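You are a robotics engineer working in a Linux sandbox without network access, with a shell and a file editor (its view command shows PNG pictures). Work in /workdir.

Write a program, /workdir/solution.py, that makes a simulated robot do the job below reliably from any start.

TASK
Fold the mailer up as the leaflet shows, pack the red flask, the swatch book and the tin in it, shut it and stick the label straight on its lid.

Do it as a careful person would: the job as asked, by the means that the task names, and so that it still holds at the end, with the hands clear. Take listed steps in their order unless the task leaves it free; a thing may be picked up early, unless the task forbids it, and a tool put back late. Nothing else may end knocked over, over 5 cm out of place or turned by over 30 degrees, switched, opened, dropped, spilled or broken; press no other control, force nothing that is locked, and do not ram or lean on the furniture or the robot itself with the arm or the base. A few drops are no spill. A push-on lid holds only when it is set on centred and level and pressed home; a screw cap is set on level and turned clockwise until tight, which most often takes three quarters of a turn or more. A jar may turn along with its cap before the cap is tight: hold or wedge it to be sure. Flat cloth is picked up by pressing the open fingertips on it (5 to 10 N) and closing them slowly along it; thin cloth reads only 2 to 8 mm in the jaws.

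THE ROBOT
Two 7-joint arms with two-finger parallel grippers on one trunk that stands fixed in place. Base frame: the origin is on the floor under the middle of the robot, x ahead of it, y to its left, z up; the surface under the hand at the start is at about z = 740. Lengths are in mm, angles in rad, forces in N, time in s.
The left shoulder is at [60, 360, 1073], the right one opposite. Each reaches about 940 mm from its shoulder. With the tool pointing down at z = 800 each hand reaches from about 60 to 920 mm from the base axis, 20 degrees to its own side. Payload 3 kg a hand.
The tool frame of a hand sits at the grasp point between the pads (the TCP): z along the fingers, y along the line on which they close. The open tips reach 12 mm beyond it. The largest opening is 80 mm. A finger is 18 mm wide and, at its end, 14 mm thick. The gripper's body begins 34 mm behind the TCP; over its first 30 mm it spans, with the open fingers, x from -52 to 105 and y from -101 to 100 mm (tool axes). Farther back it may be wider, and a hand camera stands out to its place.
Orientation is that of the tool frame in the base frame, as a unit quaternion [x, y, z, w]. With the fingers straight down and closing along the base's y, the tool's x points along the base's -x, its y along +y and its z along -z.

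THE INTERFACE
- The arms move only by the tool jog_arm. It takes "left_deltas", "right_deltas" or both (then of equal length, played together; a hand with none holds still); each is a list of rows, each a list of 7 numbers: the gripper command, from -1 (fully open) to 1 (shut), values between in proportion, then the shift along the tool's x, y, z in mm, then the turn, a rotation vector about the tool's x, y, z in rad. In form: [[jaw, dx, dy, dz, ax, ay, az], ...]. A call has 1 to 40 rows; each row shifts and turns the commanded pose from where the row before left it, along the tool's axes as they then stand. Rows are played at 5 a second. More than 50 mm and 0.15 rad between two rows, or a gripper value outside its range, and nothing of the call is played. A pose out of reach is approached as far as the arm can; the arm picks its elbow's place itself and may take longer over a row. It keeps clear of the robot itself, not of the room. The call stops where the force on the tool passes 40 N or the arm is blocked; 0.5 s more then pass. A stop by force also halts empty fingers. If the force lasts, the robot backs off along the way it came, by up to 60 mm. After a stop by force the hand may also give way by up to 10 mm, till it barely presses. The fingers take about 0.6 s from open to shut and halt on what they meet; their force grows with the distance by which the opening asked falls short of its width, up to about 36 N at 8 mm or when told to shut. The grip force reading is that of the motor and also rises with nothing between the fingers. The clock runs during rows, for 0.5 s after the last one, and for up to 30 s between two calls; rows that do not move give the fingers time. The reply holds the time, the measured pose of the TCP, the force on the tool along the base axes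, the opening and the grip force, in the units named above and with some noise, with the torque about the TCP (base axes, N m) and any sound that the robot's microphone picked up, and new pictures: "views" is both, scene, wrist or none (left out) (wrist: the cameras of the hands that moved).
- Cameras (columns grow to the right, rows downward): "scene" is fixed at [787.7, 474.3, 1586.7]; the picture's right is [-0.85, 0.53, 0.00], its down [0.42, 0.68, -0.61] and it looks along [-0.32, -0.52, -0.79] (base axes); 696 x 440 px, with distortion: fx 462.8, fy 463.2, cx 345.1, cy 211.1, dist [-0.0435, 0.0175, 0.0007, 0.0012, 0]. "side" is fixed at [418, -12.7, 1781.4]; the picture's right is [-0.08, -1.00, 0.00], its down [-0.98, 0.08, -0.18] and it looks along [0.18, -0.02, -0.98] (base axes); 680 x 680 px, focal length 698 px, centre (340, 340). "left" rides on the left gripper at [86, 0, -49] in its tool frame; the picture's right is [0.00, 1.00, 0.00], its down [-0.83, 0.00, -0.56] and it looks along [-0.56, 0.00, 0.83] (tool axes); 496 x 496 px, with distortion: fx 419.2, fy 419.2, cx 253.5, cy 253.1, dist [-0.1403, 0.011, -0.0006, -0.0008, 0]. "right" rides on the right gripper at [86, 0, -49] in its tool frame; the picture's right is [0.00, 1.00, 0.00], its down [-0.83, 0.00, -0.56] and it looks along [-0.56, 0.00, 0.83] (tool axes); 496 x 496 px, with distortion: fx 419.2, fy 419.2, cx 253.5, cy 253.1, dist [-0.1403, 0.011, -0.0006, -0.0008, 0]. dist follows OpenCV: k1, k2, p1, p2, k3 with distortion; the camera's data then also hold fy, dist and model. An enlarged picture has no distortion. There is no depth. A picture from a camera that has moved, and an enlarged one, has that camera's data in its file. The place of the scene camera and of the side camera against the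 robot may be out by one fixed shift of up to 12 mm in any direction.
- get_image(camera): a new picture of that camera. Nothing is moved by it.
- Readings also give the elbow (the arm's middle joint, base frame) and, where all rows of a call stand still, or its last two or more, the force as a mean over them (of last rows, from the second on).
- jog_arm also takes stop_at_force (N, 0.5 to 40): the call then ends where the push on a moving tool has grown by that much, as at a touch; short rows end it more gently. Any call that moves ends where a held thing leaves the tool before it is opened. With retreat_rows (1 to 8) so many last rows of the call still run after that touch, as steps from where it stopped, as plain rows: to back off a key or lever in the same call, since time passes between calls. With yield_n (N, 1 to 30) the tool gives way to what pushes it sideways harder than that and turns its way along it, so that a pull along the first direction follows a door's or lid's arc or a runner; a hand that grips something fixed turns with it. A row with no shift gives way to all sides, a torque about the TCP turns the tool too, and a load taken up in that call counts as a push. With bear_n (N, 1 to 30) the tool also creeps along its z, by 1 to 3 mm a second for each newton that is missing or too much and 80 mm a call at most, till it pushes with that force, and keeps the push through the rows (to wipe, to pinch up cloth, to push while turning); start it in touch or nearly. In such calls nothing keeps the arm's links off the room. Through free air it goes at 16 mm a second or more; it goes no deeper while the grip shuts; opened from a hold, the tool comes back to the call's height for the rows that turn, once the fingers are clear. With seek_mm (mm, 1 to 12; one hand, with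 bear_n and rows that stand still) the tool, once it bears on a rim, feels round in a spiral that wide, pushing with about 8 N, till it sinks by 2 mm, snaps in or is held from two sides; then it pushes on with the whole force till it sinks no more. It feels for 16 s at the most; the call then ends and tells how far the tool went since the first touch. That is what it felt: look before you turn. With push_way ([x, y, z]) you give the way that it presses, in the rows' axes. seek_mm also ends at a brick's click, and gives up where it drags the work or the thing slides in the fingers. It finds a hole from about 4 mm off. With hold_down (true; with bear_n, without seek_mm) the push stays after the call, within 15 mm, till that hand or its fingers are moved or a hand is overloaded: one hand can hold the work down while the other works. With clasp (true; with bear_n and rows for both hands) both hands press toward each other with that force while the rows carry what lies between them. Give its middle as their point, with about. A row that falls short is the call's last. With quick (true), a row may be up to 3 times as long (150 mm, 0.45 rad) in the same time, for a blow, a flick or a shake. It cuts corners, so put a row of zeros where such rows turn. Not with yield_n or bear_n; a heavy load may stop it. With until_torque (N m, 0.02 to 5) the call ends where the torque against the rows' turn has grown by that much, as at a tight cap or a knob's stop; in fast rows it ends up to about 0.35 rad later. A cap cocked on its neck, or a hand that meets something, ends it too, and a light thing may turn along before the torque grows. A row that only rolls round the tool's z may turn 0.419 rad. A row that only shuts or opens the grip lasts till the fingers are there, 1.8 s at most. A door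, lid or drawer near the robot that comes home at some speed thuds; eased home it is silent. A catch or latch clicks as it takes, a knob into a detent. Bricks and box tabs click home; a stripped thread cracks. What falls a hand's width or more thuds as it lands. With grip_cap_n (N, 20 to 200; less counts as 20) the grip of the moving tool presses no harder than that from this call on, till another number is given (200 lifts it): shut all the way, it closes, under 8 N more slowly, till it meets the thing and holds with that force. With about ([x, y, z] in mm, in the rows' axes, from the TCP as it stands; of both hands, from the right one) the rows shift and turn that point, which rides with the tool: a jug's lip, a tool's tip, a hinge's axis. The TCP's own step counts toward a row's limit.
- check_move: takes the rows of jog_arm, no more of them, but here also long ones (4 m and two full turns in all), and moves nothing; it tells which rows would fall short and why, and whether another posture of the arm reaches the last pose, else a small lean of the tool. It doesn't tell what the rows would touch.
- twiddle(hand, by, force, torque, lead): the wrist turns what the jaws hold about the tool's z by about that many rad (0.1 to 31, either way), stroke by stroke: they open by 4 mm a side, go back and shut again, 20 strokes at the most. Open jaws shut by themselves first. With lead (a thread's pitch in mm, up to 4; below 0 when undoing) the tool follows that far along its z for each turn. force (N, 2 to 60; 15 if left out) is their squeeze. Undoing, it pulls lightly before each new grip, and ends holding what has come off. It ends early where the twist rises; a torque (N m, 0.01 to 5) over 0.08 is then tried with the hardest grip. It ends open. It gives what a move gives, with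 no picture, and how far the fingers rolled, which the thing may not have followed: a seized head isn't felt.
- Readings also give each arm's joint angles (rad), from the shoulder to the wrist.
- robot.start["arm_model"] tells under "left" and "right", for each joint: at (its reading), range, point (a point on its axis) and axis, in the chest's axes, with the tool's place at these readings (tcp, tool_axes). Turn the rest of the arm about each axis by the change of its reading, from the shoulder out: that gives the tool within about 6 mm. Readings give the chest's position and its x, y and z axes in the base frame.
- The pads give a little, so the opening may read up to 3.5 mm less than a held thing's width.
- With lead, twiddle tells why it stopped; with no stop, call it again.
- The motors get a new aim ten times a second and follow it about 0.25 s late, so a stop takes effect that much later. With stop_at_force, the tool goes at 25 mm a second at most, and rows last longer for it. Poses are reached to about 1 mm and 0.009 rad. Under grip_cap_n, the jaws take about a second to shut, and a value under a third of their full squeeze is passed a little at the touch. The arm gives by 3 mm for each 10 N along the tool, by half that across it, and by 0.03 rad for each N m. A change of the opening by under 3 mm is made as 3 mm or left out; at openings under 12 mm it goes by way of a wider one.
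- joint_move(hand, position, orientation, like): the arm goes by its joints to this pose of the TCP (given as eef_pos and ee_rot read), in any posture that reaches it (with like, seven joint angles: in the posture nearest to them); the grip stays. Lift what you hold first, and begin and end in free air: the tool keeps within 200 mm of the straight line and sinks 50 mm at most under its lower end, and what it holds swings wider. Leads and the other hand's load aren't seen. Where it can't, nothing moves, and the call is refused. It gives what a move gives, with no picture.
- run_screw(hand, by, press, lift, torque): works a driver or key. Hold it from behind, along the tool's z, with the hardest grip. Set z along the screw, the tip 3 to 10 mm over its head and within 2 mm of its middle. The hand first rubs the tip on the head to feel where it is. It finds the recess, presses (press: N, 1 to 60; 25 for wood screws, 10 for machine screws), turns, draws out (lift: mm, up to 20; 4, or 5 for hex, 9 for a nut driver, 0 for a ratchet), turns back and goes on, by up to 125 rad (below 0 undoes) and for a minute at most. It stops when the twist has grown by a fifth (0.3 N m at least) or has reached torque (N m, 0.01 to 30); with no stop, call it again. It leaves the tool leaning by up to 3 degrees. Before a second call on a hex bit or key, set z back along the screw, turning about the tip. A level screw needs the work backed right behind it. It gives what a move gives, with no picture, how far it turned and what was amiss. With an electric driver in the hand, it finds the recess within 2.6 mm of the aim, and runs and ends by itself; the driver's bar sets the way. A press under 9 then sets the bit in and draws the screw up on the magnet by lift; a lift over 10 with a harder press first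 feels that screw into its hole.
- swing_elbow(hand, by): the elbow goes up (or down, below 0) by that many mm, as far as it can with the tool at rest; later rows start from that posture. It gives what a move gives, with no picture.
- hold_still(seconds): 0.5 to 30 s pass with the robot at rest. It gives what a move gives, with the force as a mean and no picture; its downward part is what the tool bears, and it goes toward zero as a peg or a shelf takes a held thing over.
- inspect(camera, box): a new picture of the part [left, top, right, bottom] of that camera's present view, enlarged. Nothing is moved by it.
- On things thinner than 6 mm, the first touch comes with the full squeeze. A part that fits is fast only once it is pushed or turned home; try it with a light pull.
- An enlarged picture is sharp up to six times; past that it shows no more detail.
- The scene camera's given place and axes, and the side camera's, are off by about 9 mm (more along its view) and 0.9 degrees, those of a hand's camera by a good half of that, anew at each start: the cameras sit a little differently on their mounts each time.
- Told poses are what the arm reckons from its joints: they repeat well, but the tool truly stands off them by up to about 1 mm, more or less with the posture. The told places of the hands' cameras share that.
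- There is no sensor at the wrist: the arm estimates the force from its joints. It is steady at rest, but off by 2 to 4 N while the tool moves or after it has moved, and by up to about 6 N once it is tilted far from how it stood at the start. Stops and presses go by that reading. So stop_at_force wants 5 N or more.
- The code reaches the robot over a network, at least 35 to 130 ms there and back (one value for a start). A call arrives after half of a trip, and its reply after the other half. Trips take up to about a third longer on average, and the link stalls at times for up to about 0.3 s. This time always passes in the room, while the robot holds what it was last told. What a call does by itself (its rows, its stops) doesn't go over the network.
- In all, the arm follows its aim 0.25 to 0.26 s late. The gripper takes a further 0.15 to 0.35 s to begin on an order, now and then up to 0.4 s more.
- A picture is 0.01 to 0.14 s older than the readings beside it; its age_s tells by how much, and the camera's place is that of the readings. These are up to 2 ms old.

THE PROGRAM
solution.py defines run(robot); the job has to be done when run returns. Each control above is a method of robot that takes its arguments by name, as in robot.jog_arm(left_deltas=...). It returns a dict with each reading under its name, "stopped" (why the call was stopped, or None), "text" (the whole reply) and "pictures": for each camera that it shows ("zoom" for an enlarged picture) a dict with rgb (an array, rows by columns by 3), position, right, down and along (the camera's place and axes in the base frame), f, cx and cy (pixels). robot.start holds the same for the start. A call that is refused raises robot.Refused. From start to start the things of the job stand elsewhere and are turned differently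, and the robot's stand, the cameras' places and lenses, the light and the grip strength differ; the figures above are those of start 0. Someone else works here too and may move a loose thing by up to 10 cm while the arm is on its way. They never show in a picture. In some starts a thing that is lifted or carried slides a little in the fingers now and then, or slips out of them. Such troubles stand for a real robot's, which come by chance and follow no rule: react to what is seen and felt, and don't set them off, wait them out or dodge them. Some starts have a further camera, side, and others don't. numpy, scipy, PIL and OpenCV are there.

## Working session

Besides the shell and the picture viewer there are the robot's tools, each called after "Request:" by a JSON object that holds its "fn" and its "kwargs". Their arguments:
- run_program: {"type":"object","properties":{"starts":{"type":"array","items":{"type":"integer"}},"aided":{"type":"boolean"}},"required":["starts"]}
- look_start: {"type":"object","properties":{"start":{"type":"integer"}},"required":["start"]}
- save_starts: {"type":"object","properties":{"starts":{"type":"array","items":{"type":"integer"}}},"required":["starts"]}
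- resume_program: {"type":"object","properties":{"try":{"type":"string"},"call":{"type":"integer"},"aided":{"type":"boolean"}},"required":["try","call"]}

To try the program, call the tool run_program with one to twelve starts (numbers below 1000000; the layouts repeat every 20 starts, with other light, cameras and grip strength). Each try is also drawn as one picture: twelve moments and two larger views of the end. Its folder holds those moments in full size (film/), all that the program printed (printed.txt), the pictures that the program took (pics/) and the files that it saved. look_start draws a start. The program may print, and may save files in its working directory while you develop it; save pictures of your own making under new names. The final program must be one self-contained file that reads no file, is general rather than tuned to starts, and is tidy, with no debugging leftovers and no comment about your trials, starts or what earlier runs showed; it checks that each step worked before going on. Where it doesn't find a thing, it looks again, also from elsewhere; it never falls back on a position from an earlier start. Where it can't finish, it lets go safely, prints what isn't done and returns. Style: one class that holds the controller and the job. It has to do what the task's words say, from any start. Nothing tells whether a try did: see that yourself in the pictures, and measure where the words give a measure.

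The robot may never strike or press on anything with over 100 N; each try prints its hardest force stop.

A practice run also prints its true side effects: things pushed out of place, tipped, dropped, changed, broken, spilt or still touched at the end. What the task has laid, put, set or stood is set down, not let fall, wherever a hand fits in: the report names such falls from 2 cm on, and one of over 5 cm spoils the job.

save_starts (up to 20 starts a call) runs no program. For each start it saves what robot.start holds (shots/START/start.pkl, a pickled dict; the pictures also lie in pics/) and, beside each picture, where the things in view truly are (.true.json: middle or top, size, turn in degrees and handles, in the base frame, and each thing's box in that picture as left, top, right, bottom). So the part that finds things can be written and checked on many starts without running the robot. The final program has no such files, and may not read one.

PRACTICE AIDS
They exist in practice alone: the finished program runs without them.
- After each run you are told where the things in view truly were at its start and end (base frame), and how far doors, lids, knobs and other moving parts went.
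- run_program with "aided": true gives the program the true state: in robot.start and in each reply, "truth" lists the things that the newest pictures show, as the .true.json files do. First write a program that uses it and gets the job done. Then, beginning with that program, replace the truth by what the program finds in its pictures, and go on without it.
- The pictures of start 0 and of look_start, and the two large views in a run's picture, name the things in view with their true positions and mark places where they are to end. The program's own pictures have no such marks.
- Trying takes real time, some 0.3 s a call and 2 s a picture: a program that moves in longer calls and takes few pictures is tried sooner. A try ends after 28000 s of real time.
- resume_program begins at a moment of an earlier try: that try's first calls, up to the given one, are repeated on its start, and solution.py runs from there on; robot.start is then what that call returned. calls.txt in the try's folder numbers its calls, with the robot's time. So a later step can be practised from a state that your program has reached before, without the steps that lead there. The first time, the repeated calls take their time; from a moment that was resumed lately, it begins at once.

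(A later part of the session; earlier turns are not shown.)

Request:
{"fn": "run_program", "kwargs": {"starts": [18,5,0,13,1,7], "aided": true}}

```text
start 18: the program ran to its end; ended at 786 s after 360 calls; force stops 3, the hardest at 43 N; side effects: none; picture: runs/087_start18/film.png
truly, at the start (base frame, mm): mailer middle [542.0, 18.0, 742.0], turned -149.0 degrees; red flask middle [513.0, 276.0, 749.0], turned 25.0 degrees; mailer inside top [544.0, 15.0, 743.0], turned -149.0 degrees; swatch book middle [590.0, 340.0, 748.0], turned 2.0 degrees; tin middle [415.0, 385.0, 749.0], turned -53.0 degrees; label middle [451.0, -357.0, 815.0], turned -65.0 degrees; mailer tuck flap middle [667.0, -192.0, 741.0], turned to 0.0 degrees (shut 90.0, open 0.0); mailer lid middle [627.0, -125.0, 742.0], turned to 0.0 degrees (shut 90.0, open 0.0); mailer left lid wing middle [715.0, -74.0, 742.0], turned to 0.0 degrees (shut 90.0, open 0.0); mailer right lid wing middle [540.0, -178.0, 742.0], turned to -0.0 degrees (shut 90.0, open 0.0); mailer back wall middle [585.0, -54.0, 742.0], turned to -0.1 degrees (shut 90.0, open 0.0); mailer left front ear middle [598.0, 148.0, 742.0], turned to -0.0 degrees (shut 90.0, open 0.0); label feeder middle [491.0, -338.0, 777.0], turned -65.0 degrees; mailer left back ear middle [683.0, 6.0, 742.0], turned to -0.0 degrees (shut 90.0, open 0.0); mailer right back ear middle [486.0, -112.0, 742.0], turned to -0.0 degrees (shut 90.0, open 0.0); mailer leaflet middle [882.0, 18.0, 873.0], turned -90.0 degrees
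truly, at the end (base frame, mm): mailer middle [495.0, 103.0, 741.0], turned -105.0 degrees; red flask middle [510.0, 404.0, 749.0], turned 90.0 degrees; mailer inside top [498.0, 102.0, 743.0], turned -105.0 degrees; swatch book middle [596.0, 344.0, 748.0], turned 8.0 degrees; tin middle [415.0, 385.0, 749.0], turned -53.0 degrees; label middle [451.0, -357.0, 815.0], turned -65.0 degrees; label feeder middle [491.0, -338.0, 777.0], turned -65.0 degrees; case cover middle [463.0, 700.0, 788.0], turned -90.0 degrees; short divider middle [590.0, 700.0, 768.0], turned -90.0 degrees; white lead middle [485.0, -695.0, 743.0]; short divider middle [620.0, 700.0, 768.0], turned -90.0 degrees; white plug middle [614.0, -670.0, 747.0], turned -90.0 degrees; mailer left inner wall middle [542.0, 279.0, 743.0], turned to 0.7 degrees (shut 90.0, open 0.0); short divider middle [650.0, 700.0, 768.0], turned -90.0 degrees; mailer left wall top middle [534.0, 250.0, 742.0], turned to 0.6 degrees (shut 90.0, open 0.0); white plug middle [614.0, -720.0, 747.0], turned -90.0 degrees
truly, parts that move: mailer tuck flap turns from 90 (shut) to 0 (open) degrees: 0 at the start, -1.4 to 5.6 on the way, -1.1 at the end; mailer lid turns from 90 (shut) to 0 (open) degrees: 0 at the start, -34.5 to 33.3 on the way, -15.2 at the end; mailer left lid wing turns from 90 (shut) to 0 (open) degrees: 0 at the start, -1.5 to 0.1 on the way, -1.2 at the end; mailer right lid wing turns from 90 (shut) to 0 (open) degrees: -0 at the start, -1.3 to 0.2 on the way, -1.2 at the end; mailer back wall turns from 90 (shut) to 0 (open) degrees: -0.1 at the start, -0.1 to 144 on the way, 70.9 at the end; mailer left front ear turns from 90 (shut) to 0 (open) degrees: -0 at the start, -1.8 to 135.2 on the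 way, 79.3 at the end; mailer left back ear turns from 90 (shut) to 0 (open) degrees: -0 at the start, -21.4 to 141 on the way, 80.4 at the end; mailer right back ear turns from 90 (shut) to 0 (open) degrees: -0 at the start, -21.4 to 139.8 on the way, 82.1 at the end
Not done: the right side, the left side, the right wing, the left wing and the tuck, packing the red flask, packing the swatch book, packing the tin, shutting the lid, the label

start 5: the program ran to its end; ended at 527 s after 231 calls; force stops 2, the hardest at 42 N; side effects: none; picture: runs/087_start5/film.png
truly, at the start (base frame, mm): mailer middle [343.0, -25.0, 742.0], turned -86.0 degrees; red flask middle [476.0, 262.0, 749.0], turned -54.0 degrees; mailer inside top [347.0, -25.0, 743.0], turned -86.0 degrees; swatch book middle [535.0, 368.0, 748.0], turned 62.0 degrees; tin middle [277.0, 300.0, 749.0], turned -40.0 degrees; label middle [510.0, -332.0, 815.0], turned -77.0 degrees; mailer leaflet middle [756.0, -2.0, 873.0], turned -96.0 degrees; mailer tuck flap middle [587.0, -7.0, 741.0], turned to -0.0 degrees (shut 90.0, open 0.0); mailer right lid wing middle [517.0, -115.0, 742.0], turned to 0.0 degrees (shut 90.0, open 0.0); label feeder middle [554.0, -321.0, 777.0], turned -77.0 degrees; mailer lid middle [509.0, -13.0, 742.0], turned to 0.0 degrees (shut 90.0, open 0.0); mailer right back ear middle [433.0, -133.0, 742.0], turned to -0.0 degrees (shut 90.0, open 0.0); mailer back wall middle [427.0, -19.0, 742.0], turned to -0.1 degrees (shut 90.0, open 0.0); mailer left lid wing middle [503.0, 89.0, 742.0], turned to 0.0 degrees (shut 90.0, open 0.0); long divider middle [560.0, 700.0, 768.0], turned -90.0 degrees; long divider middle [530.0, 700.0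, 768.0], turned -90.0 degrees
truly, at the end (base frame, mm): mailer middle [487.0, 45.0, 741.0], turned -90.0 degrees; red flask middle [436.0, 404.0, 749.0], turned 90.0 degrees; mailer inside top [491.0, 45.0, 743.0], turned -90.0 degrees; swatch book middle [535.0, 368.0, 748.0], turned 62.0 degrees; tin middle [277.0, 300.0, 749.0], turned -40.0 degrees; label middle [510.0, -332.0, 815.0], turned -77.0 degrees; label feeder middle [554.0, -321.0, 777.0], turned -77.0 degrees; white plug middle [464.0, -670.0, 747.0], turned -90.0 degrees; short divider middle [470.0, 700.0, 768.0], turned -90.0 degrees; short divider middle [500.0, 700.0, 768.0], turned -90.0 degrees; short divider middle [440.0, 700.0, 768.0], turned -90.0 degrees; long divider middle [530.0, 700.0, 768.0], turned -90.0 degrees; long divider middle [560.0, 700.0, 768.0], turned -90.0 degrees; case cover middle [313.0, 700.0, 788.0], turned -90.0 degrees; white plug middle [464.0, -720.0, 747.0], turned -90.0 degrees; white lead middle [335.0, -695.0, 743.0]
truly, parts that move: mailer tuck flap turns from 90 (shut) to 0 (open) degrees: -0 at the start, -1.2 to 5.3 on the way, -1.1 at the end; mailer right lid wing turns from 90 (shut) to 0 (open) degrees: 0 at the start, 0 to 0.1 on the way, 0 at the end; mailer lid turns from 90 (shut) to 0 (open) degrees: 0 at the start, -36.2 to 39.3 on the way, -16 at the end; mailer right back ear turns from 90 (shut) to 0 (open) degrees: -0 at the start, -27.6 to -0 on the way, -12.6 at the end; mailer back wall turns from 90 (shut) to 0 (open) degrees: -0.1 at the start, -0.1 to 146.2 on the way, 76.2 at the end; mailer left lid wing turns from 90 (shut) to 0 (open) degrees: 0 at the start, -1.2 to 0 on the way, -1.2 at the end; mailer right outer wall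 turns from 90 (shut) to 0 (open) degrees: 0 at the start, 0 to 2.1 on the way, 0.5 at the end; mailer right wall top turns from 90 (shut) to 0 (open) degrees: -0 at the start, -0 to 0.4 on the way, 0.4 at the end
Not done: the left ears, the right side, the left side, the right wing, the left wing and the tuck, packing the red flask, packing the swatch book, packing the tin, shutting the lid, the label

start 0: the program ran to its end; ended at 555 s after 264 calls; force stops 1, the hardest at 42 N; side effects: none; picture: runs/087_start0/film.png
truly, at the start (base frame, mm): mailer middle [556.0, -63.0, 742.0], turned -123.0 degrees; red flask middle [471.0, 275.0, 749.0], turned 169.0 degrees; mailer inside top [560.0, -66.0, 743.0], turned -123.0 degrees; swatch book middle [657.0, 255.0, 748.0], turned 120.0 degrees; tin middle [552.0, 272.0, 749.0], turned 171.0 degrees; label middle [671.0, -326.0, 815.0], turned -122.0 degrees; mailer right back ear middle [564.0, -205.0, 742.0], turned to -0.0 degrees (shut 90.0, open 0.0); mailer right wall top middle [474.0, -191.0, 742.0], turned to -0.0 degrees (shut 90.0, open 0.0); mailer right inner wall middle [458.0, -217.0, 742.0], turned to 0.0 degrees (shut 90.0, open 0.0); mailer right outer wall middle [491.0, -165.0, 742.0], turned to 0.0 degrees (shut 90.0, open 0.0); mailer right lid wing middle [642.0, -240.0, 742.0], turned to 0.0 degrees (shut 90.0, open 0.0); mailer left front ear middle [549.0, 78.0, 742.0], turned to -0.0 degrees (shut 90.0, open 0.0); label feeder middle [709.0, -350.0, 777.0], turned -122.0 degrees; mailer right front ear middle [425.0, -115.0, 742.0], turned to -0.0 degrees (shut 90.0, open 0.0); mailer back wall middle [627.0, -109.0, 742.0], turned to -0.1 degrees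 (shut 90.0, open 0.0); mailer lid middle [696.0, -153.0, 742.0], turned to 0.0 degrees (shut 90.0, open 0.0)
truly, at the end (base frame, mm): mailer middle [549.0, -33.0, 794.0], turned -95.0 degrees; red flask middle [471.0, 275.0, 749.0], turned 169.0 degrees; mailer inside top [552.0, -34.0, 791.0], turned -95.0 degrees; swatch book middle [658.0, 256.0, 748.0], turned 120.0 degrees; tin middle [552.0, 272.0, 749.0], turned 171.0 degrees; label middle [671.0, -326.0, 815.0], turned -122.0 degrees; label feeder middle [709.0, -350.0, 777.0], turned -122.0 degrees; mailer right inner wall middle [555.0, -213.0, 803.0], turned to 1.0 degrees (shut 90.0, open 0.0); white lead middle [535.0, -745.0, 743.0]; mailer right wall top middle [550.0, -184.0, 800.0], turned to 0.8 degrees (shut 90.0, open 0.0); white plug middle [664.0, -720.0, 747.0], turned -90.0 degrees; mailer right outer wall middle [545.0, -153.0, 797.0], turned to 15.7 degrees (shut 90.0, open 0.0); mailer right front ear middle [555.0, -128.0, 839.0], turned to 80.4 degrees (shut 90.0, open 0.0); mailer left inner wall middle [566.0, 148.0, 795.0], turned to -0.4 degrees (shut 90.0, open 0.0); white plug middle [664.0, -770.0, 747.0], turned -90.0 degrees
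truly, parts that move: mailer right back ear turns from 90 (shut) to 0 (open) degrees: -0 at the start, -20.5 to 139.3 on the way, 80.9 at the end; mailer right wall top turns from 90 (shut) to 0 (open) degrees: -0 at the start, -0 to 0.8 on the way, 0.8 at the end; mailer right inner wall turns from 90 (shut) to 0 (open) degrees: 0 at the start, 0 to 1 on the way, 1 at the end; mailer right outer wall turns from 90 (shut) to 0 (open) degrees: 0 at the start, 0 to 15.7 on the way, 15.7 at the end; mailer right lid wing turns from 90 (shut) to 0 (open) degrees: 0 at the start, -0.3 to 0.2 on the way, -0.3 at the end; mailer left front ear turns from 90 (shut) to 0 (open) degrees: -0 at the start, -2.5 to 134 on the way, 78.4 at the end; mailer right front ear turns from 90 (shut) to 0 (open) degrees: -0 at the start, -2.5 to 136.9 on the way, 80.4 at the end; mailer back wall turns from 90 (shut) to 0 (open) degrees: -0.1 at the start, -0.1 to 143.6 on the way, 76.4 at the end
Not done: the right side, the left side, the right wing, the left wing and the tuck, packing the red flask, packing the swatch book, packing the tin, shutting the lid, the label

start 13: the program ran to its end; ended at 129 s after 56 calls; force stops 0; side effects: none; picture: runs/087_start13/film.png
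truly, at the start (base frame, mm): mailer middle [552.0, 94.0, 742.0], turned -100.0 degrees; red flask middle [508.0, 267.0, 752.0], turned 2.0 degrees; mailer inside top [556.0, 94.0, 743.0], turned -100.0 degrees; swatch book middle [584.0, 389.0, 748.0], turned 172.0 degrees; tin middle [742.0, 284.0, 749.0], turned 12.0 degrees; label middle [555.0, -352.0, 815.0], turned -113.0 degrees; mailer right inner wall middle [522.0, -85.0, 741.0], turned to 0.0 degrees (shut 90.0, open 0.0); mailer right wall top middle [527.0, -55.0, 741.0], turned to 0.0 degrees (shut 90.0, open 0.0); mailer right outer wall middle [532.0, -25.0, 741.0], turned to 0.0 degrees (shut 90.0, open 0.0); mailer right front ear middle [452.0, -5.0, 742.0], turned to -0.0 degrees (shut 90.0, open 0.0); mailer right back ear middle [615.0, -33.0, 741.0], turned to 0.0 degrees (shut 90.0, open 0.0); mailer front wall middle [470.0, 108.0, 742.0], turned to 0.0 degrees (shut 90.0, open 0.0); mailer left front ear middle [490.0, 221.0, 741.0], turned to -0.0 degrees (shut 90.0, open 0.0); mailer back wall middle [635.0, 80.0, 742.0], turned to -0.0 degrees (shut 90.0, open 0.0); mailer right lid wing middle [701.0, -34.0, 741.0], turned to 0.0 degrees (shut 90.0, open 0.0); mailer left inner wall middle [582.0, 274.0, 741.0], turned to 0.0 degrees (shut 90.0, open 0.0)
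truly, at the end (base frame, mm): mailer middle [552.0, 94.0, 742.0], turned -100.0 degrees; red flask middle [499.0, 359.0, 749.0], turned 91.0 degrees; mailer inside top [556.0, 94.0, 743.0], turned -100.0 degrees; swatch book middle [584.0, 389.0, 748.0], turned 172.0 degrees; tin middle [742.0, 284.0, 749.0], turned 12.0 degrees; label middle [555.0, -352.0, 815.0], turned -113.0 degrees; label feeder middle [596.0, -369.0, 777.0], turned -113.0 degrees; case cover middle [563.0, 700.0, 788.0], turned -90.0 degrees; white lead middle [585.0, -695.0, 743.0]; mailer left inner wall middle [582.0, 274.0, 742.0], turned to 0.0 degrees (shut 90.0, open 0.0); short divider middle [690.0, 700.0, 768.0], turned -90.0 degrees; mailer left wall top middle [577.0, 244.0, 741.0], turned to -0.0 degrees (shut 90.0, open 0.0); mailer left front ear middle [490.0, 221.0, 742.0], turned to -0.0 degrees (shut 90.0, open 0.0); white plug middle [714.0, -670.0, 747.0], turned -90.0 degrees; short divider middle [720.0, 700.0, 768.0], turned -90.0 degrees; mailer left outer wall middle [572.0, 214.0, 742.0], turned to -0.0 degrees (shut 90.0, open 0.0)
truly, parts that move: mailer right inner wall turns from 90 (shut) to 0 (open) degrees: 0 at the start, 0 to 0 on the way, -0 at the end; mailer right wall top turns from 90 (shut) to 0 (open) degrees: 0 at the start, 0 to 0 on the way, -0 at the end; mailer right outer wall turns from 90 (shut) to 0 (open) degrees: 0 at the start, 0 to 0 on the way, 0 at the end; mailer right front ear turns from 90 (shut) to 0 (open) degrees: -0 at the start, -0 to -0 on the way, 0 at the end; mailer right back ear turns from 90 (shut) to 0 (open) degrees: 0 at the start, 0 to 0 on the way, -0 at the end; mailer front wall turns from 90 (shut) to 0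 (open) degrees: 0 at the start, 0 to 0 on the way, 0 at the end; mailer left front ear turns from 90 (shut) to 0 (open) degrees: -0 at the start, -0 to -0 on the way, -0 at the end; mailer back wall turns from 90 (shut) to 0 (open) degrees: -0 at the start, -0 to -0 on the way, -0 at the end
Not done: the front wall, the back wall, the left ears, the right side, the left side, the right wing, the left wing and the tuck, packing the red flask, packing the swatch book, packing the tin, shutting the lid, the label

start 1: the program ran to its end; ended at 703 s after 319 calls; force stops 1, the hardest at 45 N; side effects: none; picture: runs/087_start1/film.png
truly, at the start (base frame, mm): mailer middle [401.0, -75.0, 742.0], turned -49.0 degrees; red flask middle [381.0, 247.0, 749.0], turned -84.0 degrees; mailer inside top [404.0, -73.0, 743.0], turned -49.0 degrees; swatch book middle [419.0, 427.0, 748.0], turned -93.0 degrees; tin middle [575.0, 234.0, 749.0], turned 34.0 degrees; label middle [436.0, -345.0, 815.0], turned -89.0 degrees; mailer right back ear middle [539.0, -107.0, 742.0], turned to -0.0 degrees (shut 90.0, open 0.0); mailer right lid wing middle [595.0, -41.0, 741.0], turned to 0.0 degrees (shut 90.0, open 0.0); mailer right inner wall middle [522.0, -212.0, 742.0], turned to 0.0 degrees (shut 90.0, open 0.0); mailer right wall top middle [502.0, -189.0, 742.0], turned to -0.0 degrees (shut 90.0, open 0.0); mailer leaflet middle [797.0, 32.0, 873.0], turned -94.0 degrees; mailer right outer wall middle [481.0, -166.0, 742.0], turned to 0.0 degrees (shut 90.0, open 0.0); mailer left lid wing middle [460.0, 112.0, 741.0], turned to 0.0 degrees (shut 90.0, open 0.0); mailer tuck flap middle [586.0, 87.0, 741.0], turned to 0.0 degrees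 (shut 90.0, open 0.0); mailer back wall middle [465.0, -20.0, 742.0], turned to -0.1 degrees (shut 90.0, open 0.0); mailer lid middle [527.0, 35.0, 741.0], turned to 0.0 degrees (shut 90.0, open 0.0)
truly, at the end (base frame, mm): mailer middle [494.0, 84.0, 741.0], turned -91.0 degrees; red flask middle [365.0, 481.0, 749.0], turned 91.0 degrees; mailer inside top [498.0, 84.0, 743.0], turned -91.0 degrees; swatch book middle [419.0, 427.0, 748.0], turned -93.0 degrees; tin middle [550.0, 465.0, 749.0], turned 63.0 degrees; label middle [436.0, -345.0, 815.0], turned -89.0 degrees; label feeder middle [481.0, -345.0, 777.0], turned -89.0 degrees; white plug middle [514.0, -670.0, 747.0], turned -90.0 degrees; white lead middle [385.0, -695.0, 743.0]; white plug middle [514.0, -720.0, 747.0], turned -90.0 degrees; mailer left inner wall middle [499.0, 266.0, 742.0], turned to 0.6 degrees (shut 90.0, open 0.0); mailer left lid wing middle [607.0, 183.0, 838.0], turned to 0.0 degrees (shut 90.0, open 0.0); mailer left wall top middle [498.0, 236.0, 742.0], turned to 0.8 degrees (shut 90.0, open 0.0); mailer left front ear middle [460.0, 180.0, 771.0], turned to 77.9 degrees (shut 90.0, open 0.0); mailer left outer wall middle [497.0, 205.0, 742.0], turned to 0.0 degrees (shut 90.0, open 0.0); mailer left back ear middle [539.0, 178.0, 775.0], turned to 78.7 degrees (shut 90.0, open 0.0)
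truly, parts that move: mailer right back ear turns from 90 (shut) to 0 (open) degrees: -0 at the start, -23.7 to 140.2 on the way, 82.4 at the end; mailer right lid wing turns from 90 (shut) to 0 (open) degrees: 0 at the start, -0.1 to 0.5 on the way, -0.1 at the end; mailer right inner wall turns from 90 (shut) to 0 (open) degrees: 0 at the start, 0 to 122.6 on the way, 56.7 at the end; mailer right wall top turns from 90 (shut) to 0 (open) degrees: -0 at the start, -0 to 72 on the way, 39.2 at the end; mailer right outer wall turns from 90 (shut) to 0 (open) degrees: 0 at the start, 0 to 90.5 on the way, 51 at the end; mailer left lid wing turns from 90 (shut) to 0 (open) degrees: 0 at the start, 0 to 0 on the way, 0 at the end; mailer tuck flap turns from 90 (shut) to 0 (open) degrees: 0 at the start, 0 to 5.5 on the way, 3.7 at the end; mailer back wall turns from 90 (shut) to 0 (open) degrees: -0.1 at the start, -0.1 to 144.8 on the way, 69.2 at the end
Not done: the right side, the left side, the right wing, the left wing and the tuck, packing the red flask, packing the swatch book, packing the tin, shutting the lid, the label

start 7: the program ran to its end; ended at 833 s after 375 calls; force stops 2, the hardest at 44 N; side effects: none; picture: runs/087_start7/film.png
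truly, at the start (base frame, mm): mailer middle [386.0, 8.0, 742.0], turned 150.0 degrees; red flask middle [307.0, 224.0, 749.0], turned -104.0 degrees; mailer inside top [384.0, 5.0, 743.0], turned 150.0 degrees; swatch book middle [574.0, 287.0, 748.0], turned -22.0 degrees; tin middle [411.0, 366.0, 749.0], turned -27.0 degrees; label middle [461.0, -338.0, 815.0], turned -77.0 degrees; mailer left inner wall middle [544.0, -83.0, 742.0], turned to 0.0 degrees (shut 90.0, open 0.0); mailer left wall top middle [518.0, -67.0, 742.0], turned to -0.0 degrees (shut 90.0, open 0.0); mailer right front ear middle [328.0, 137.0, 742.0], turned to -0.0 degrees (shut 90.0, open 0.0); mailer left outer wall middle [491.0, -52.0, 742.0], turned to -0.0 degrees (shut 90.0, open 0.0); mailer front wall middle [428.0, 81.0, 742.0], turned to -0.0 degrees (shut 90.0, open 0.0); mailer left back ear middle [445.0, -121.0, 742.0], turned to -0.0 degrees (shut 90.0, open 0.0); mailer left front ear middle [527.0, 23.0, 742.0], turned to -0.0 degrees (shut 90.0, open 0.0); mailer leaflet middle [808.0, 24.0, 873.0], turned -88.0 degrees; label feeder middle [505.0, -328.0, 777.0], turned -77.0 degrees; mailer left lid wing middle [391.0, -188.0, 742.0], turned to -0.0 degrees (shut 90.0, open 0.0)
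truly, at the end (base frame, mm): mailer middle [508.0, 109.0, 741.0], turned -103.0 degrees; red flask middle [352.0, 419.0, 749.0], turned 90.0 degrees; mailer inside top [511.0, 108.0, 743.0], turned -103.0 degrees; tin middle [411.0, 366.0, 749.0], turned -27.0 degrees; label middle [461.0, -338.0, 815.0], turned -77.0 degrees; label feeder middle [505.0, -328.0, 777.0], turned -77.0 degrees; short divider middle [490.0, 700.0, 768.0], turned -90.0 degrees; short divider middle [520.0, 700.0, 768.0], turned -90.0 degrees; case cover middle [363.0, 700.0, 788.0], turned -90.0 degrees; short divider middle [550.0, 700.0, 768.0], turned -90.0 degrees; long divider middle [580.0, 700.0, 768.0], turned -90.0 degrees; long divider middle [610.0, 700.0, 768.0], turned -90.0 degrees; mailer left inner wall middle [549.0, 286.0, 743.0], turned to 0.8 degrees (shut 90.0, open 0.0); mailer left wall top middle [542.0, 257.0, 742.0], turned to 0.7 degrees (shut 90.0, open 0.0); mailer left front ear middle [493.0, 209.0, 771.0], turned to 79.7 degrees (shut 90.0, open 0.0); mailer left lid wing middle [630.0, 185.0, 842.0], turned to -1.1 degrees (shut 90.0, open 0.0)
truly, parts that move: mailer left inner wall turns from 90 (shut) to 0 (open) degrees: 0 at the start, 0 to 1.7 on the way, 0.8 at the end; mailer left wall top turns from 90 (shut) to 0 (open) degrees: -0 at the start, -0 to 1.8 on the way, 0.7 at the end; mailer right front ear turns from 90 (shut) to 0 (open) degrees: -0 at the start, -2.9 to 133 on the way, 79.3 at the end; mailer left outer wall turns from 90 (shut) to 0 (open) degrees: -0 at the start, -5.1 to 1.4 on the way, 0.2 at the end; mailer front wall turns from 90 (shut) to 0 (open) degrees: -0 at the start, -0 to 136 on the way, 80.5 at the end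; mailer left back ear turns from 90 (shut) to 0 (open) degrees: -0 at the start, -25.6 to 138.5 on the way, 78.8 at the end; mailer left front ear turns from 90 (shut) to 0 (open) degrees: -0 at the start, -2.9 to 135 on the way, 79.7 at the end; mailer left lid wing turns from 90 (shut) to 0 (open) degrees: -0 at the start, -1.3 to 0.2 on the way, -1.1 at the end
Not done: the right side, the left side, the right wing, the left wing and the tuck, packing the red flask, packing the swatch book, packing the tin, shutting the lid, the label
```

```bash
cd /workdir; for s in 18 5 0 13 1 7; do echo "#### $s"; grep -v "look q=0.[789][0-9]  *|\|^{" runs/087_start$s/log.txt | cut -c1-230; done
```

```text
#### 18
== 0 finding the things (call 0+0, t=0, 19:51)
== 1 the front wall (call 15+4, t=35, 19:52)
  front ('right', 'left', -28) [1. 0. 0.] [ 0. -0. -1.]
  edge [-1.7  1.1]
== 2 the back wall (call 53+9, t=131, 19:53)
  back ('right', array([ 488.,  -16., -140.])) 2
  bring [ 545.7   15.1 -149.2] -> [ 488.  -16. -140.]
[62] t=157 brought by left l:[-54 -57  36] F[0 1 1] o3 | fr=87 err [1.4 0.1 0. ]
  edge [3.3 1.4]
[103] t=253 TROUBLE the back wall isn't up | fr=72 err [ 0.2 -1.2 -0.2]
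== 2 the back wall (call 106+15, t=260, 19:55)
  back ('right', array([ 488.,  -16., -140.])) 2
  edge [0.6 0.9]
[149] t=360 look q=0.81 lbe+6 rbe+7 | li=-14 ba=82 lbe=-8 rbe=-8 fr=72 err [-1.2 -1.5 -0.1]
== 3 the left ears (call 149+20, t=360, 19:57)
  bring [ 489.1  -17.9 -139.9] -> [512. -16. -90.]
[158] t=386 brought by right r:[ 55 -58  38] F[ 0 -1  1] o3 | li=-14 ba=77 lbe=-8 rbe=-8 fr=87 err [-1. -1.  0.]
[162] t=392 look q=0.88 rbe+6 | li=-14 ba=76 lbe=-8 rbe=-8 fr=87 err [-1.4 -0.6 -0.1]
  !![169] stopped in row 20 (left hand): the force on the tool passed its limit at 42 N (the readings are from after the stop); the commanded pose is now the measured one
[169] t=423 TROUBLE stopped in row 20 (left hand): the force on the tool passed its limit at 42 N (t l:[-163   30   45] F[-3  1  0] o79 r:[ 67 -61  39] F[ 5 -2  0] o3 | li=-14 ba=75 lfe=80 lbe=37 rbe=-8 lwa=-8 lt=3 fr=88 rwa=2 ll=
== 3 the left ears (call 180+23, t=441, 19:58)
[184] t=451 look q=0.89 rbe+6 | li=-15 ba=81 lfe=80 lbe=20 rbe=-8 fr=80 err [-0.9 -1.9 -0.4]
  bring [512.9 -27.9 -90.6] -> [512.9 -27.9 -90. ]
[191] t=471 brought by right r:[ 55 -58  35] F[ 0 -1  0] o3 | li=-16 ba=78 lfe=80 lbe=20 rbe=-8 fr=88 err [-0.9 -0.9 -0.4]
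[195] t=477 look q=0.84 lfe-16 rbe+4 | li=-16 ba=76 lfe=80 lbe=20 rbe=-8 fr=88 err [-1.9 -2.4 -0.3]
[212] t=521 look q=0.89 lbe+4 | li=-15 ba=74 lfe=80 lbe=81 rbe=-8 fr=80 err [-1.2 -1.5 -0.3]
== 4 the right side (call 212+32, t=521, 20:00)
  bring [513.5 -28.2 -90.7] -> [512. 104. -90.]
  spot[215] red flask 0.82 [514.5 275.5  25.5] [ 1.5 -0.5]
  aside red flask [514.  274.5  26. ] [512. 405.  90.]
[232] t=564 brought by left l:[-56 -59  36] F[ 0 -1  1] o3 | li=-15 ba=74 lfe=80 lbe=81 rbe=-8 fr=87 err [-1. -2.  0.]
[236] t=572 look q=0.89 lbe+5 | li=-15 ba=74 lfe=80 lbe=81 rbe=-8 fr=88 err [-0.6 -0.9  0. ]
[249] t=622 look q=0.90 lbe+5 | li=-15 ba=76 lfe=80 lbe=81 rbe=82 fr=87 rfe=79 err [-0.3 -0.7 -0.1]
  ~[251] left hand out of reach, approached as far as the arm can: row 15 (row 15: joint 1 at its end (1 is at the shoulder); short by 5.0 mm and 0.035 rad)
[256] t=643 look q=0.94 lbe+5 rwa-32 rfe+4 | li=-15 ba=75 lfe=80 lbe=81 rbe=81 fr=88 rwa=56 rfe=79 err [-0.3 -0.8  0.3]
  !![276] stopped in row 3 (right hand): the force on the tool passed its limit at 40 N (the readings are from after the stop); the commanded pose is now the measured one
[276] t=684 TROUBLE stopped in row 3 (right hand): the force on the tool passed its limit at 40 N (t l:[-56 -57  35] F[ 0 -1  3] o3 r:[89  2 25] F[ 6 -2  7] o9 | li=-15 ba=83 lfe=79 lbe=81 rbe=90 fr=87 rwa=90 rt=75 rfe=90 rl=105 e
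== 4 the right side (call 283+39, t=702, 20:04)
[287] t=709 look q=0.73 lbe+6 rbe-7 rwa-66 rt-71 rfe-6 rl-105 | li=-15 ba=83 lfe=79 lbe=81 rbe=90 fr=87 rwa=90 rt=72 rfe=90 rl=107 err [-0.4 -1.2  0.2]
  bring [512.2 103.5 -90.2] -> [512.2 103.5 -90. ]
[294] t=727 brought by left l:[-54 -58  35] F[0 0 0] o3 | li=-15 ba=83 lfe=79 lbe=81 rbe=90 fr=87 rwa=90 rt=72 rfe=90 rl=107 err [-0.4 -1.2  0.2]
[298] t=734 look q=0.59 lbe+6 rbe-36 rwa-66 rt-70 rfe-36 rl-107 | li=-15 ba=83 lfe=79 lbe=81 rbe=90 fr=88 rwa=90 rt=71 rfe=90 rl=108 err [-0.3 -0.9  0.3]
  !![305] stopped in row 19 (right hand): the force on the tool passed its limit at 43 N (the readings are from after the stop); the commanded pose is now the measured one
[305] t=765 TROUBLE stopped in row 19 (right hand): the force on the tool passed its limit at 43 N ( l:[-60 -63  35] F[-2 -5 -1] o5 r:[162  33  47] F[2 3 4] o79 | li=-15 ba=80 lfe=79 lbe=80 rbe=94 fr=88 rwa=90 rt=38 rfe=103 rl=63 
[316] t=786 END | li=-15 ba=71 lfe=79 lbe=80 rbe=82 fr=80 rwa=54 rt=39 rfe=103 rl=63 err [  0.8 -16.9 -14.7]
#### 5
== 0 finding the things (call 0+0, t=0, 19:51)
== 1 the front wall (call 15+4, t=36, 19:52)
  front ('left', 'right', -28) [-1.  -0.  -0.2] [ 0.2 -0.1 -1. ]
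  edge [ 1.7 -0. ]
  !![53] stopped in row 2 (left hand): the force on the tool passed its limit at 40 N (the readings are from after the stop); the commanded pose is now the measured one
[53] t=132 TROUBLE stopped in row 2 (left hand): the force on the tool passed its limit at 40 N (th l:[-26  51  18] F[0 0 1] o80 r:[ -31 -191   90] F[0 1 0] o80 | fr=80 err [ 0.6  4.1 -0.1]
== 1 the front wall (call 61+7, t=156, 19:53)
  front ('left', 'right', -28) [-1.  -0.  -0.2] [ 0.2 -0.1 -1. ]
== 2 the back wall (call 85+12, t=231, 19:54)
  back ('left', array([416.,  92., -40.])) 2
  bring [348.5 -27.  -86. ] -> [416.  92. -40.]
  spot[89] red flask 0.81 [476. 262. 306.] [0. 0.]
  aside red flask [476.  262.  306.5] [437. 405.  90.]
[106] t=285 brought by left l:[-55 -59  35] F[ 2 -1  0] o3 | fr=87 err [-0.8 -0.6  0. ]
  edge [1.1 2.1]
[149] t=390 look q=0.87 rbe+12 lbe+13 | li=-14 rbe=-13 ba=84 lbe=-13 fr=70 err [-0.8  0.7  0.3]
== 3 the left ears (call 149+18, t=390, 19:57)
  bring [414.2  91.  -40.3] -> [488.  56. -90.]
[158] t=416 brought by right r:[ 55 -59  39] F[-2 -1  3] o3 | li=-14 rbe=-13 ba=78 lbe=-13 fr=87 err [-0. -1.  0.]
[162] t=422 look q=0.84 rbe+12 | li=-14 rbe=-13 ba=78 lbe=-13 fr=87 err [-0.5  0.2 -0.2]
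  !![169] stopped in row 20 (left hand): the force on the tool passed its limit at 42 N (the readings are from after the stop); the commanded pose is now the measured one
[169] t=454 TROUBLE stopped in row 20 (left hand): the force on the tool passed its limit at 42 N (t l:[-161   25   44] F[-3  1  2] o79 r:[ 63 -60  39] F[ 2 -1  3] o3 | li=-14 rbe=-13 ba=78 lbe=52 lwa=-6 fr=88 lfe=79 err [ 9.5 -1.
== 3 the left ears (call 180+21, t=474, 19:59)
[184] t=480 look q=0.86 rbe+12 lfe+5 | li=-16 rbe=-13 ba=82 lbe=27 fr=80 lfe=79 err [-1.   0.3  0.3]
  bring [486.7  45.  -90.3] -> [488.  44. -90.]
[191] t=497 brought by right r:[ 55 -58  36] F[-1  0  1] o3 | li=-16 rbe=-13 ba=79 lbe=27 fr=88 lfe=79 err [-0.   0.3  0.3]
[195] t=503 look q=0.86 rbe+12 lfe-8 | li=-16 rbe=-13 ba=77 lbe=27 fr=87 lfe=79 err [-0.5 -0.4  0.4]
  ~[198] left hand out of reach, approached as far as the arm can: row 7 (row 7: joint 1, 6 at its end (1 is at the shoulder); short by 6.0 mm and 0.035 rad)
[198] t=513 TROUBLE a pose was out of reach l:[-186   72   32] F[0 1 0] o80 r:[ 55 -58  36] F[-1  1  0] o3 | li=-16 rbe=-13 ba=76 lbe=27 fr=87 lfe=79 err [-0.5 -0.4  0.4]
[205] t=527 END | li=-16 rbe=-13 ba=76 lbe=27 fr=80 lfe=79 err [-0.5 -0.4  0.4]
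#### 0
== 0 finding the things (call 0+0, t=0, 19:51)
== 1 the front wall (call 15+4, t=34, 19:52)
  front ('right', 'left', -28) [-1.  -0.  -0.2] [ 0.2 -0.  -1. ]
  edge [1.1 0.5]
== 2 the back wall (call 56+9, t=136, 19:53)
  back ('left', array([524.,  -4., -56.])) 2
  bring [ 560.6  -65.  -122.9] -> [524.  -4. -56.]
[65] t=161 brought by left l:[-55 -58  35] F[-1  1  0] o2 | fr=88 err [-0.8  0.6  0. ]
  edge [0.1 2. ]
[109] t=257 look q=0.80 rbe+7 lbe+7 | rbe=-8 ba=83 li=-10 fr=70 lbe=-8 err [-0.7  0.1 -0.2]
== 3 the left ears (call 109+15, t=257, 19:55)
  bring [524.3  -2.6 -55.8] -> [512. -16. -90.]
[120] t=283 brought by right r:[ 54 -58  36] F[ 0 -1  3] o2 | rbe=-8 ba=77 li=-10 fr=87 lbe=-8 err [1. 1. 0.]
[124] t=289 look q=0.89 rbe+7 | rbe=-8 ba=77 li=-10 fr=87 lbe=-8 err [-0.9 -0.3  0.3]
  !![131] stopped in row 20 (left hand): the force on the tool passed its limit at 42 N (the readings are from after the stop); the commanded pose is now the measured one
[131] t=321 TROUBLE stopped in row 20 (left hand): the force on the tool passed its limit at 42 N (t l:[-162   29   44] F[-2 -1  1] o79 r:[ 65 -62  37] F[ 1 -3  1] o2 | rbe=-8 lfe=79 ba=76 li=-10 fr=88 lbe=49 lwa=-5 err [11.1 -2.2
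== 3 the left ears (call 142+18, t=339, 19:57)
[146] t=345 look q=0.91 rbe+5 | rbe=-8 lfe=79 ba=81 li=-11 fr=80 lbe=23 err [-0.2 -0.5 -0.1]
  bring [512.5 -29.2 -90.9] -> [512.5 -29.2 -90. ]
[153] t=363 brought by right r:[ 55 -59  34] F[ 0 -2  0] o2 | rbe=-8 lfe=79 ba=79 li=-11 fr=87 lbe=23 err [-1.2 -0.6 -0.1]
[157] t=369 look q=0.85 rbe+4 lfe-13 | rbe=-8 lfe=79 ba=77 li=-11 fr=87 lbe=23 err [-1.1 -0.3 -0.4]
[166] t=400 look q=0.90 lfe+13 | rbe=-8 lfe=79 ba=76 li=-11 fr=87 lbe=83 err [-1.1 -0.4 -0.4]
[172] t=410 look q=0.91 lfe+13 | rbe=-8 lfe=79 ba=76 li=-11 fr=80 lbe=83 err [ 0.5 -0.3 -0.3]
== 4 the right side (call 172+27, t=410, 19:58)
  bring [512.3 -28.5 -90.7] -> [500.  -4. -90.]
[181] t=433 brought by left l:[-54 -57  38] F[-1 -1  0] o2 | rbe=-8 lfe=79 ba=75 li=-11 fr=87 lbe=83 err [0. 1. 0.]
[185] t=439 look q=0.90 lfe+13 | rbe=-8 lfe=79 ba=75 li=-11 fr=87 lbe=83 err [-0.4  0.2  0.1]
[198] t=489 look q=0.88 lfe+13 | rbe=82 lfe=79 rfe=80 ba=77 li=-11 fr=87 lbe=83 err [-0.3  0.8 -0. ]
  ~[200] left hand out of reach, approached as far as the arm can: row 11 (row 11: joint 1 at its end (1 is at the shoulder); short by 7.0 mm and 0.052 rad)
[200] t=498 TROUBLE a pose was out of reach l:[  8 -56 132] F[1 1 1] o2 | rbe=82 lfe=79 rfe=81 ba=76 li=-11 fr=87 lbe=83 err [23.7  1.8 -0. ]
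  ~[203] left hand out of reach, approached as far as the arm can: row 1 (row 1: joint 1 at its end (1 is at the shoulder); short by 7.0 mm and 0.0 rad)
== 4 the right side (call 204+32, t=505, 20:00)
[208] t=511 look q=0.87 rbe+4 rwa-13 lfe+13 | rbe=81 rwa=14 lfe=79 rfe=80 ba=74 li=-12 fr=80 lbe=83 err [-0.5 -0.5  0.5]
  bring [506.5 -45.5 -95.5] -> [500.  -4. -90.]
[217] t=534 brought by left l:[-55 -57  37] F[-1 -1  0] o2 | rbe=81 rwa=14 lfe=79 rfe=80 ba=74 li=-12 fr=87 lbe=83 err [-1.  1.  0.]
[221] t=540 look q=0.79 rbe+6 rwa-7 lfe+13 rfe+4 | rbe=81 rwa=14 lfe=79 rfe=80 ba=74 li=-12 fr=87 lbe=83 err [ 0.4 -0.7 -0. ]
  ~[223] left hand out of reach, approached as far as the arm can: row 11 (row 11: joint 1 at its end (1 is at the shoulder); short by 7.0 mm and 0.052 rad)
[223] t=548 TROUBLE a pose was out of reach l:[ 10 -58 130] F[-1  1  3] o2 | rbe=81 rwa=14 lfe=78 rfe=82 ba=74 li=-12 fr=87 lbe=83 err [26.4  0.3 -0. ]
  ~[226] left hand out of reach, approached as far as the arm can: row 1 (row 1: joint 1 at its end (1 is at the shoulder); short by 7.0 mm and 0.0 rad)
[227] t=555 END | rbe=81 rwa=16 lfe=78 rfe=80 ba=76 li=-12 fr=81 lbe=82 err [30.5 48.3 -5. ]
#### 13
== 0 finding the things (call 0+0, t=0, 19:51)
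== 1 the front wall (call 15+4, t=34, 19:52)
[19] t=52 look q=0.79 fr+6 |  err [ 0.8 -1.1 -0.4]
  spot[22] red flask 0.78 [508.5 265.5   2. ] [ 0.5 -1.5]
  aside red flask [510.  266.5   2. ] [502. 360.  90.]
  front ('right', 'left', -28) [1.  0.  0.2] [ 0.2 -0.  -1. ]
  ~[33] right hand out of reach, approached as far as the arm can: row 28 (row 28: the arm is stretched; short by 5.0 mm and 0.017 rad)
[33] t=92 TROUBLE a pose was out of reach |  err [ 0.8 -1.1 -0.4]
== 1 the front wall (call 35+7, t=98, 19:53)
  front ('right', 'left', -28) [1.  0.  0.2] [ 0.2 -0.  -1. ]
  ~[44] right hand out of reach, approached as far as the arm can: row 28 (row 28: the arm is stretched; short by 5.0 mm and 0.017 rad)
[44] t=122 TROUBLE a pose was out of reach |  err [ 0.8 -1.  -0.4]
[46] t=129 END |  err [ 0.8 -1.  -0.4]
#### 1
== 0 finding the things (call 0+0, t=0, 19:51)
== 1 the front wall (call 15+4, t=36, 19:52)
  front ('left', 'right', -28) [1.  0.  0.2] [ 0.2 -0.  -1. ]
  edge [-0.9  0.5]
== 2 the back wall (call 54+9, t=139, 19:53)
  back ('left', array([464., 140., -40.])) 2
  bring [404.8 -74.1 -48.7] -> [464. 140. -40.]
  spot[58] red flask 0.79 [381.5 247.5 276. ] [0.5 0.5]
  aside red flask [381.5 247.5 276.5] [367. 480.  90.]
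  spot[69] tin 0.84 [575.  233.5   0. ] [ 0.  -0.5]
  aside tin [575.5 233.5   0. ] [550. 465.  30.]
[86] t=218 brought by right r:[ 56 -58  37] F[1 1 0] o2 | fr=87 err [0.8 0.6 0. ]
  edge [0.3 2.2]
[135] t=325 look q=0.86 rbe+10 lbe+11 | rbe=-10 tu=4 ba=83 li=-15 lbe=-10 fr=71 err [-0.1 -0.8  0.4]
== 3 the left ears (call 135+15, t=325, 19:56)
  bring [464.6 139.5 -40.4] -> [500.  80. -90.]
[144] t=352 brought by right r:[ 55 -58  37] F[-1  0  0] o2 | rbe=-10 tu=4 ba=77 li=-15 lbe=-10 fr=88 err [ 1. -0.  0.]
[148] t=358 look q=0.88 rbe+10 | rbe=-10 tu=4 ba=76 li=-15 lbe=-10 fr=88 err [ 0.8 -0.   0.1]
[157] t=402 look q=-1.00 rbe+10 | rbe=-10 tu=4 ba=75 li=-15 lbe=81 fr=88 lfe=78 err [ 0.8 -0.   0.1]
[157] t=402 TROUBLE the mailer isn't seen as expected l:[-183   40   89] F[0 0 0] o79 r:[ 55 -58  37] F[2 1 1] o2 | rbe=-10 tu=4 ba=75 li=-15 lbe=81 fr=88 lfe=78 err [ 0.8 -0.   0.1]
== 3 the left ears (call 164+18, t=418, 19:58)
[168] t=424 look q=0.85 rbe+9 lbe+4 lfe+6 | rbe=-10 tu=4 ba=79 li=-16 lbe=81 fr=80 lfe=78 err [ 0. -0.  0.]
  bring [500.  79. -90.] -> [500.  79. -90.]
[177] t=443 brought by right r:[ 54 -58  39] F[0 0 0] o3 | rbe=-10 tu=4 ba=77 li=-16 lbe=81 fr=88 lfe=78 err [ 1. -0.  0.]
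[181] t=449 look q=0.87 rbe+9 lbe+5 lfe+7 | rbe=-10 tu=4 ba=76 li=-16 lbe=81 fr=88 lfe=78 err [ 0.3 -0.2  0.1]
[189] t=461 look q=0.87 rbe+8 lbe+5 lfe+7 | rbe=-10 tu=4 ba=76 li=-16 lbe=81 fr=80 lfe=78 err [-0.1 -0.2  0.1]
== 4 the right side (call 189+25, t=461, 19:59)
  bring [500.2  78.9 -90.1] -> [500.2  78.9 -90. ]
[196] t=478 brought by left l:[-56 -58  37] F[1 1 1] o2 | rbe=-10 tu=4 ba=75 li=-16 lbe=81 fr=88 lfe=78 err [-0.1 -0.2  0.1]
[200] t=484 look q=0.90 lbe+5 lfe+7 | rbe=-10 tu=4 ba=75 li=-16 lbe=81 fr=88 lfe=78 err [-0.2 -0.1 -0.2]
[213] t=534 look q=0.89 lbe+5 lfe+7 | rbe=82 tu=4 ba=77 li=-16 rfe=80 lbe=81 fr=88 lfe=78 err [ 0.2  0.8 -0.3]
  ~[215] left hand out of reach, approached as far as the arm can: row 14 (row 14: joint 1 at its end (1 is at the shoulder); short by 5.0 mm and 0.017 rad)
[220] t=555 look q=0.94 rwa-30 lbe+5 lfe+7 | rbe=82 rwa=52 tu=4 ba=75 li=-16 rfe=80 lbe=81 fr=87 lfe=78 err [ 0.1  0.3 -0.3]
  !![233] stopped in row 3 (right hand): the held thing left the tool; the commanded pose is now the measured one
[244] t=605 TROUBLE the right side didn't latch l:[-57 -57  36] F[-3  1  6] o2 r:[ 88  -1 109] F[ 0  0 -1] o30 | rbe=82 rl=70 rt=39 rwa=51 tu=4 ba=83 li=-16 rfe=84 lbe=81 fr=87 lfe=78 err [-1.9  1.3 -0.3]
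== 4 the right side (call 251+32, t=621, 20:02)
[255] t=627 look q=0.72 rbe-59 rl-69 rt-38 rwa-28 lbe+5 lfe+7 | rbe=82 rl=70 rt=39 rwa=50 tu=4 ba=80 li=-16 rfe=80 lbe=81 fr=81 lfe=78 err [ 0.5 -0.2 -0.3]
  bring [502.2  80.5 -89.7] -> [502.2  80.5 -90. ]
[262] t=645 brought by left l:[-55 -59  35] F[-1  2  0] o2 | rbe=82 rl=70 rt=39 rwa=50 tu=4 ba=79 li=-16 rfe=84 lbe=81 fr=88 lfe=78 err [ 0.5 -1.2 -0.3]
[266] t=652 look q=0.65 rbe-46 rl-69 rt-38 rwa-28 rfe-75 lbe+5 lfe+7 | rbe=82 rl=70 rt=39 rwa=50 tu=4 ba=78 li=-16 rfe=84 lbe=81 fr=87 lfe=78 err [-0.1  0.2 -0.3]
  !![273] stopped in row 17 (right hand): the force on the tool passed its limit at 45 N (the readings are from after the stop); the commanded pose is now the measured one
[273] t=682 TROUBLE stopped in row 17 (right hand): the force on the tool passed its limit at 45 N ( l:[-63 -65  34] F[-1  0  2] o2 r:[178  38  47] F[2 1 1] o80 | rbe=85 rl=57 rt=42 rwa=58 tu=4 ba=76 li=-16 rfe=84 lbe=79 fr=88 lfe
[282] t=703 END | rbe=82 rl=57 rt=39 rwa=51 tu=4 ba=69 li=-16 rfe=80 lbe=79 fr=81 lfe=78 err [-4.1 -7.8 -1.3]
#### 7
== 0 finding the things (call 0+0, t=0, 19:51)
== 1 the front wall (call 15+4, t=37, 19:52)
  front ('left', 'right', -28) [-1.  -0.  -0.2] [ 0.2 -0.  -1. ]
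  edge [ 0.4 -0.3]
== 2 the back wall (call 56+9, t=144, 19:54)
  back ('left', array([440.,  44., -32.])) 2
  bring [384.1   5.6 150.3] -> [440.  44. -32.]
  spot[61] swatch book 0.82 [575.  287.  158.5] [1. 0.]
  !![66] stopped in row 12 (left hand): the held thing left the tool; the commanded pose is now the measured one
[66] t=169 TROUBLE stopped in row 12 (left hand): the held thing left the tool; the commanded pose  l:[ -79 -383   42] F[ 0 -1  0] o9 | fr=80 err [-1.5 -1.3 -0.3]
  spot[72] swatch book 0.5 [610.  285.5 122.5] [-18.  -11.5]
  spot[79] swatch book 0.83 [628.5 296.5 123. ] [ 0.5 -0.5]
  aside swatch book [575.  287.  158.5] [710.4 309.   60. ]
  spot[90] red flask 0.79 [307.  224.5 256. ] [0.  0.5]
  aside red flask [307.5 222.5 256.5] [352. 420.  90.]
[109] t=278 brought by left l:[-53 -57  35] F[-1  2  0] o3 | fr=87 err [1.2 1.9 0. ]
  edge [-1.1  2.2]
[154] t=383 look q=0.86 lbe+12 rbe+11 | fr=70 lbe=-12 ba=84 rbe=-12 li=-10 err [-0.9  0.8 -0.2]
== 3 the left ears (call 154+15, t=383, 19:57)
  bring [442.3  42.8 -31.8] -> [488.  32. -90.]
[163] t=411 brought by right r:[ 55 -59  37] F[-1  0  4] o3 | fr=88 lbe=-12 ba=77 rbe=-12 li=-10 err [-0. -1.  0.]
[167] t=417 look q=0.87 rbe+11 | fr=88 lbe=-12 ba=77 rbe=-12 li=-10 err [-1.5  0.2 -0.2]
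  !![174] stopped in row 19 (left hand): the force on the tool passed its limit at 42 N (the readings are from after the stop); the commanded pose is now the measured one
[174] t=449 TROUBLE stopped in row 19 (left hand): the force on the tool passed its limit at 42 N (t l:[-166   33   43] F[-4  2  0] o80 r:[ 63 -59  38] F[ 0 -3  3] o3 | lwa=-5 fr=88 lbe=41 lfe=79 ba=98 rbe=-12 li=-10 err [ 9.5 -0.
== 3 the left ears (call 185+18, t=468, 19:59)
[189] t=476 look q=0.85 lbe+4 lfe+5 rbe+11 | fr=80 lbe=20 lfe=79 ba=83 rbe=-12 li=-12 err [-0.6 -0.  -0.4]
  bring [488.   20.4 -90.6] -> [488.   20.4 -90. ]
[196] t=494 brought by right r:[ 55 -57  38] F[ 0 -2  0] o3 | fr=87 lbe=20 lfe=79 ba=80 rbe=-11 li=-12 err [-0.6  1.   0.6]
[200] t=500 look q=0.86 lfe-33 rbe+11 | fr=87 lbe=20 lfe=79 ba=78 rbe=-11 li=-12 err [-1.6  0.3  0.4]
[213] t=550 look q=0.89 rbe+11 | fr=87 lbe=80 lfe=80 ba=77 rbe=-11 li=-11 err [-1.9  0.   0.3]
[219] t=561 look q=0.86 rbe+10 | fr=80 lbe=80 lfe=80 ba=77 rbe=-11 li=-11 err [-1.3 -0.2  0.4]
== 4 the right side (call 219+27, t=561, 20:01)
  bring [489.2  19.7 -90.4] -> [524. 104. -90.]
[228] t=584 brought by left l:[-56 -57  37] F[-2 -1  0] o3 | fr=87 lbe=80 lfe=80 ba=76 rbe=-11 li=-11 err [-2.  1.  0.]
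[245] t=641 look q=0.87 rfe+6 | rfe=78 fr=87 lbe=80 lfe=80 ba=78 rbe=83 li=-11 err [ 0.4 -0.8 -0.2]
  ~[247] left hand out of reach, approached as far as the arm can: row 15 (row 15: joint 1 at its end (1 is at the shoulder); short by 5.0 mm and 0.035 rad)
[254] t=663 look q=0.89 rfe+6 lbe+4 rwa-33 | rfe=78 fr=87 lbe=80 lfe=80 ba=77 rbe=83 rwa=58 li=-11 err [ 1.3 -0.3 -0.2]
[277] t=711 TROUBLE the right side didn't latch l:[-54 -58  36] F[-1 -1  7] o3 r:[ 90   0 110] F[-2 -1  0] o30 | rfe=84 fr=87 lbe=80 lfe=80 ba=82 rbe=83 rwa=51 li=-11 rt=36 rl=70 err [ 0.3 -0.3 -0.2]
== 4 the right side (call 288+34, t=733, 20:04)
[292] t=740 look q=0.72 rfe+7 lbe+5 rbe-61 rwa-26 rt-35 rl-68 | rfe=79 fr=81 lbe=80 lfe=80 ba=82 rbe=83 rwa=50 li=-11 rt=36 rl=70 err [-1.2 -0.7 -0.4]
  bring [526.7 105.8 -89.6] -> [526.7 105.8 -90. ]
[299] t=759 brought by left l:[-56 -59  35] F[ 0 -2 -1] o3 | rfe=84 fr=88 lbe=80 lfe=80 ba=80 rbe=83 rwa=50 li=-11 rt=36 rl=70 err [-1.2 -0.7  0.6]
[307] t=773 look q=0.59 rfe-72 lbe+5 rbe-57 rwa-26 rt-35 rl-68 | rfe=84 fr=88 lbe=80 lfe=80 ba=78 rbe=83 rwa=50 li=-11 rt=36 rl=70 err [ 0.2 -0.9  0.4]
  !![314] stopped in row 21 (right hand): the force on the tool passed its limit at 44 N (the readings are from after the stop); the commanded pose is now the measured one
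[314] t=802 TROUBLE stopped in row 21 (right hand): the force on the tool passed its limit at 44 N ( l:[-62 -67  35] F[-3 -8  0] o4 r:[162  32  46] F[2 6 5] o80 | rfe=84 fr=91 lbe=79 lfe=80 ba=76 rbe=98 rwa=86 li=-11 rt=40 rl=58 e
  ~[320] right hand out of reach, approached as far as the arm can: row 5 (row 5: joint 5, 6 at its end (1 is at the shoulder); short by 12.0 mm and 0.0 rad)
  ~[325] right hand out of reach, approached as far as the arm can: row 1 (row 1: joint 5, 6 at its end (1 is at the shoulder); short by 20.0 mm and 0.0 rad)
  ~[327] right hand out of reach, approached as far as the arm can: row 2 (row 2: joint 5, 6 at its end (1 is at the shoulder); short by 11.0 mm and 0.035 rad)
  ~[329] right hand out of reach, approached as far as the arm can: row 3 (row 3: joint 5, 6 at its end (1 is at the shoulder); short by 34.0 mm and 0.07 rad)
  ~[331] right hand out of reach, approached as far as the arm can: row 2 (row 2: joint 5, 6 at its end (1 is at the shoulder); short by 26.0 mm and 0.052 rad)
  ~[333] right hand out of reach, approached as far as the arm can: row 2 (row 2: joint 5, 6 at its end (1 is at the shoulder); short by 43.0 mm and 0.105 rad)
[334] t=833 END | rfe=79 fr=80 lbe=79 lfe=80 ba=71 rbe=83 rwa=52 li=-11 rt=36 rl=62 err [ -1.9 -18.9 -13.6]
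```

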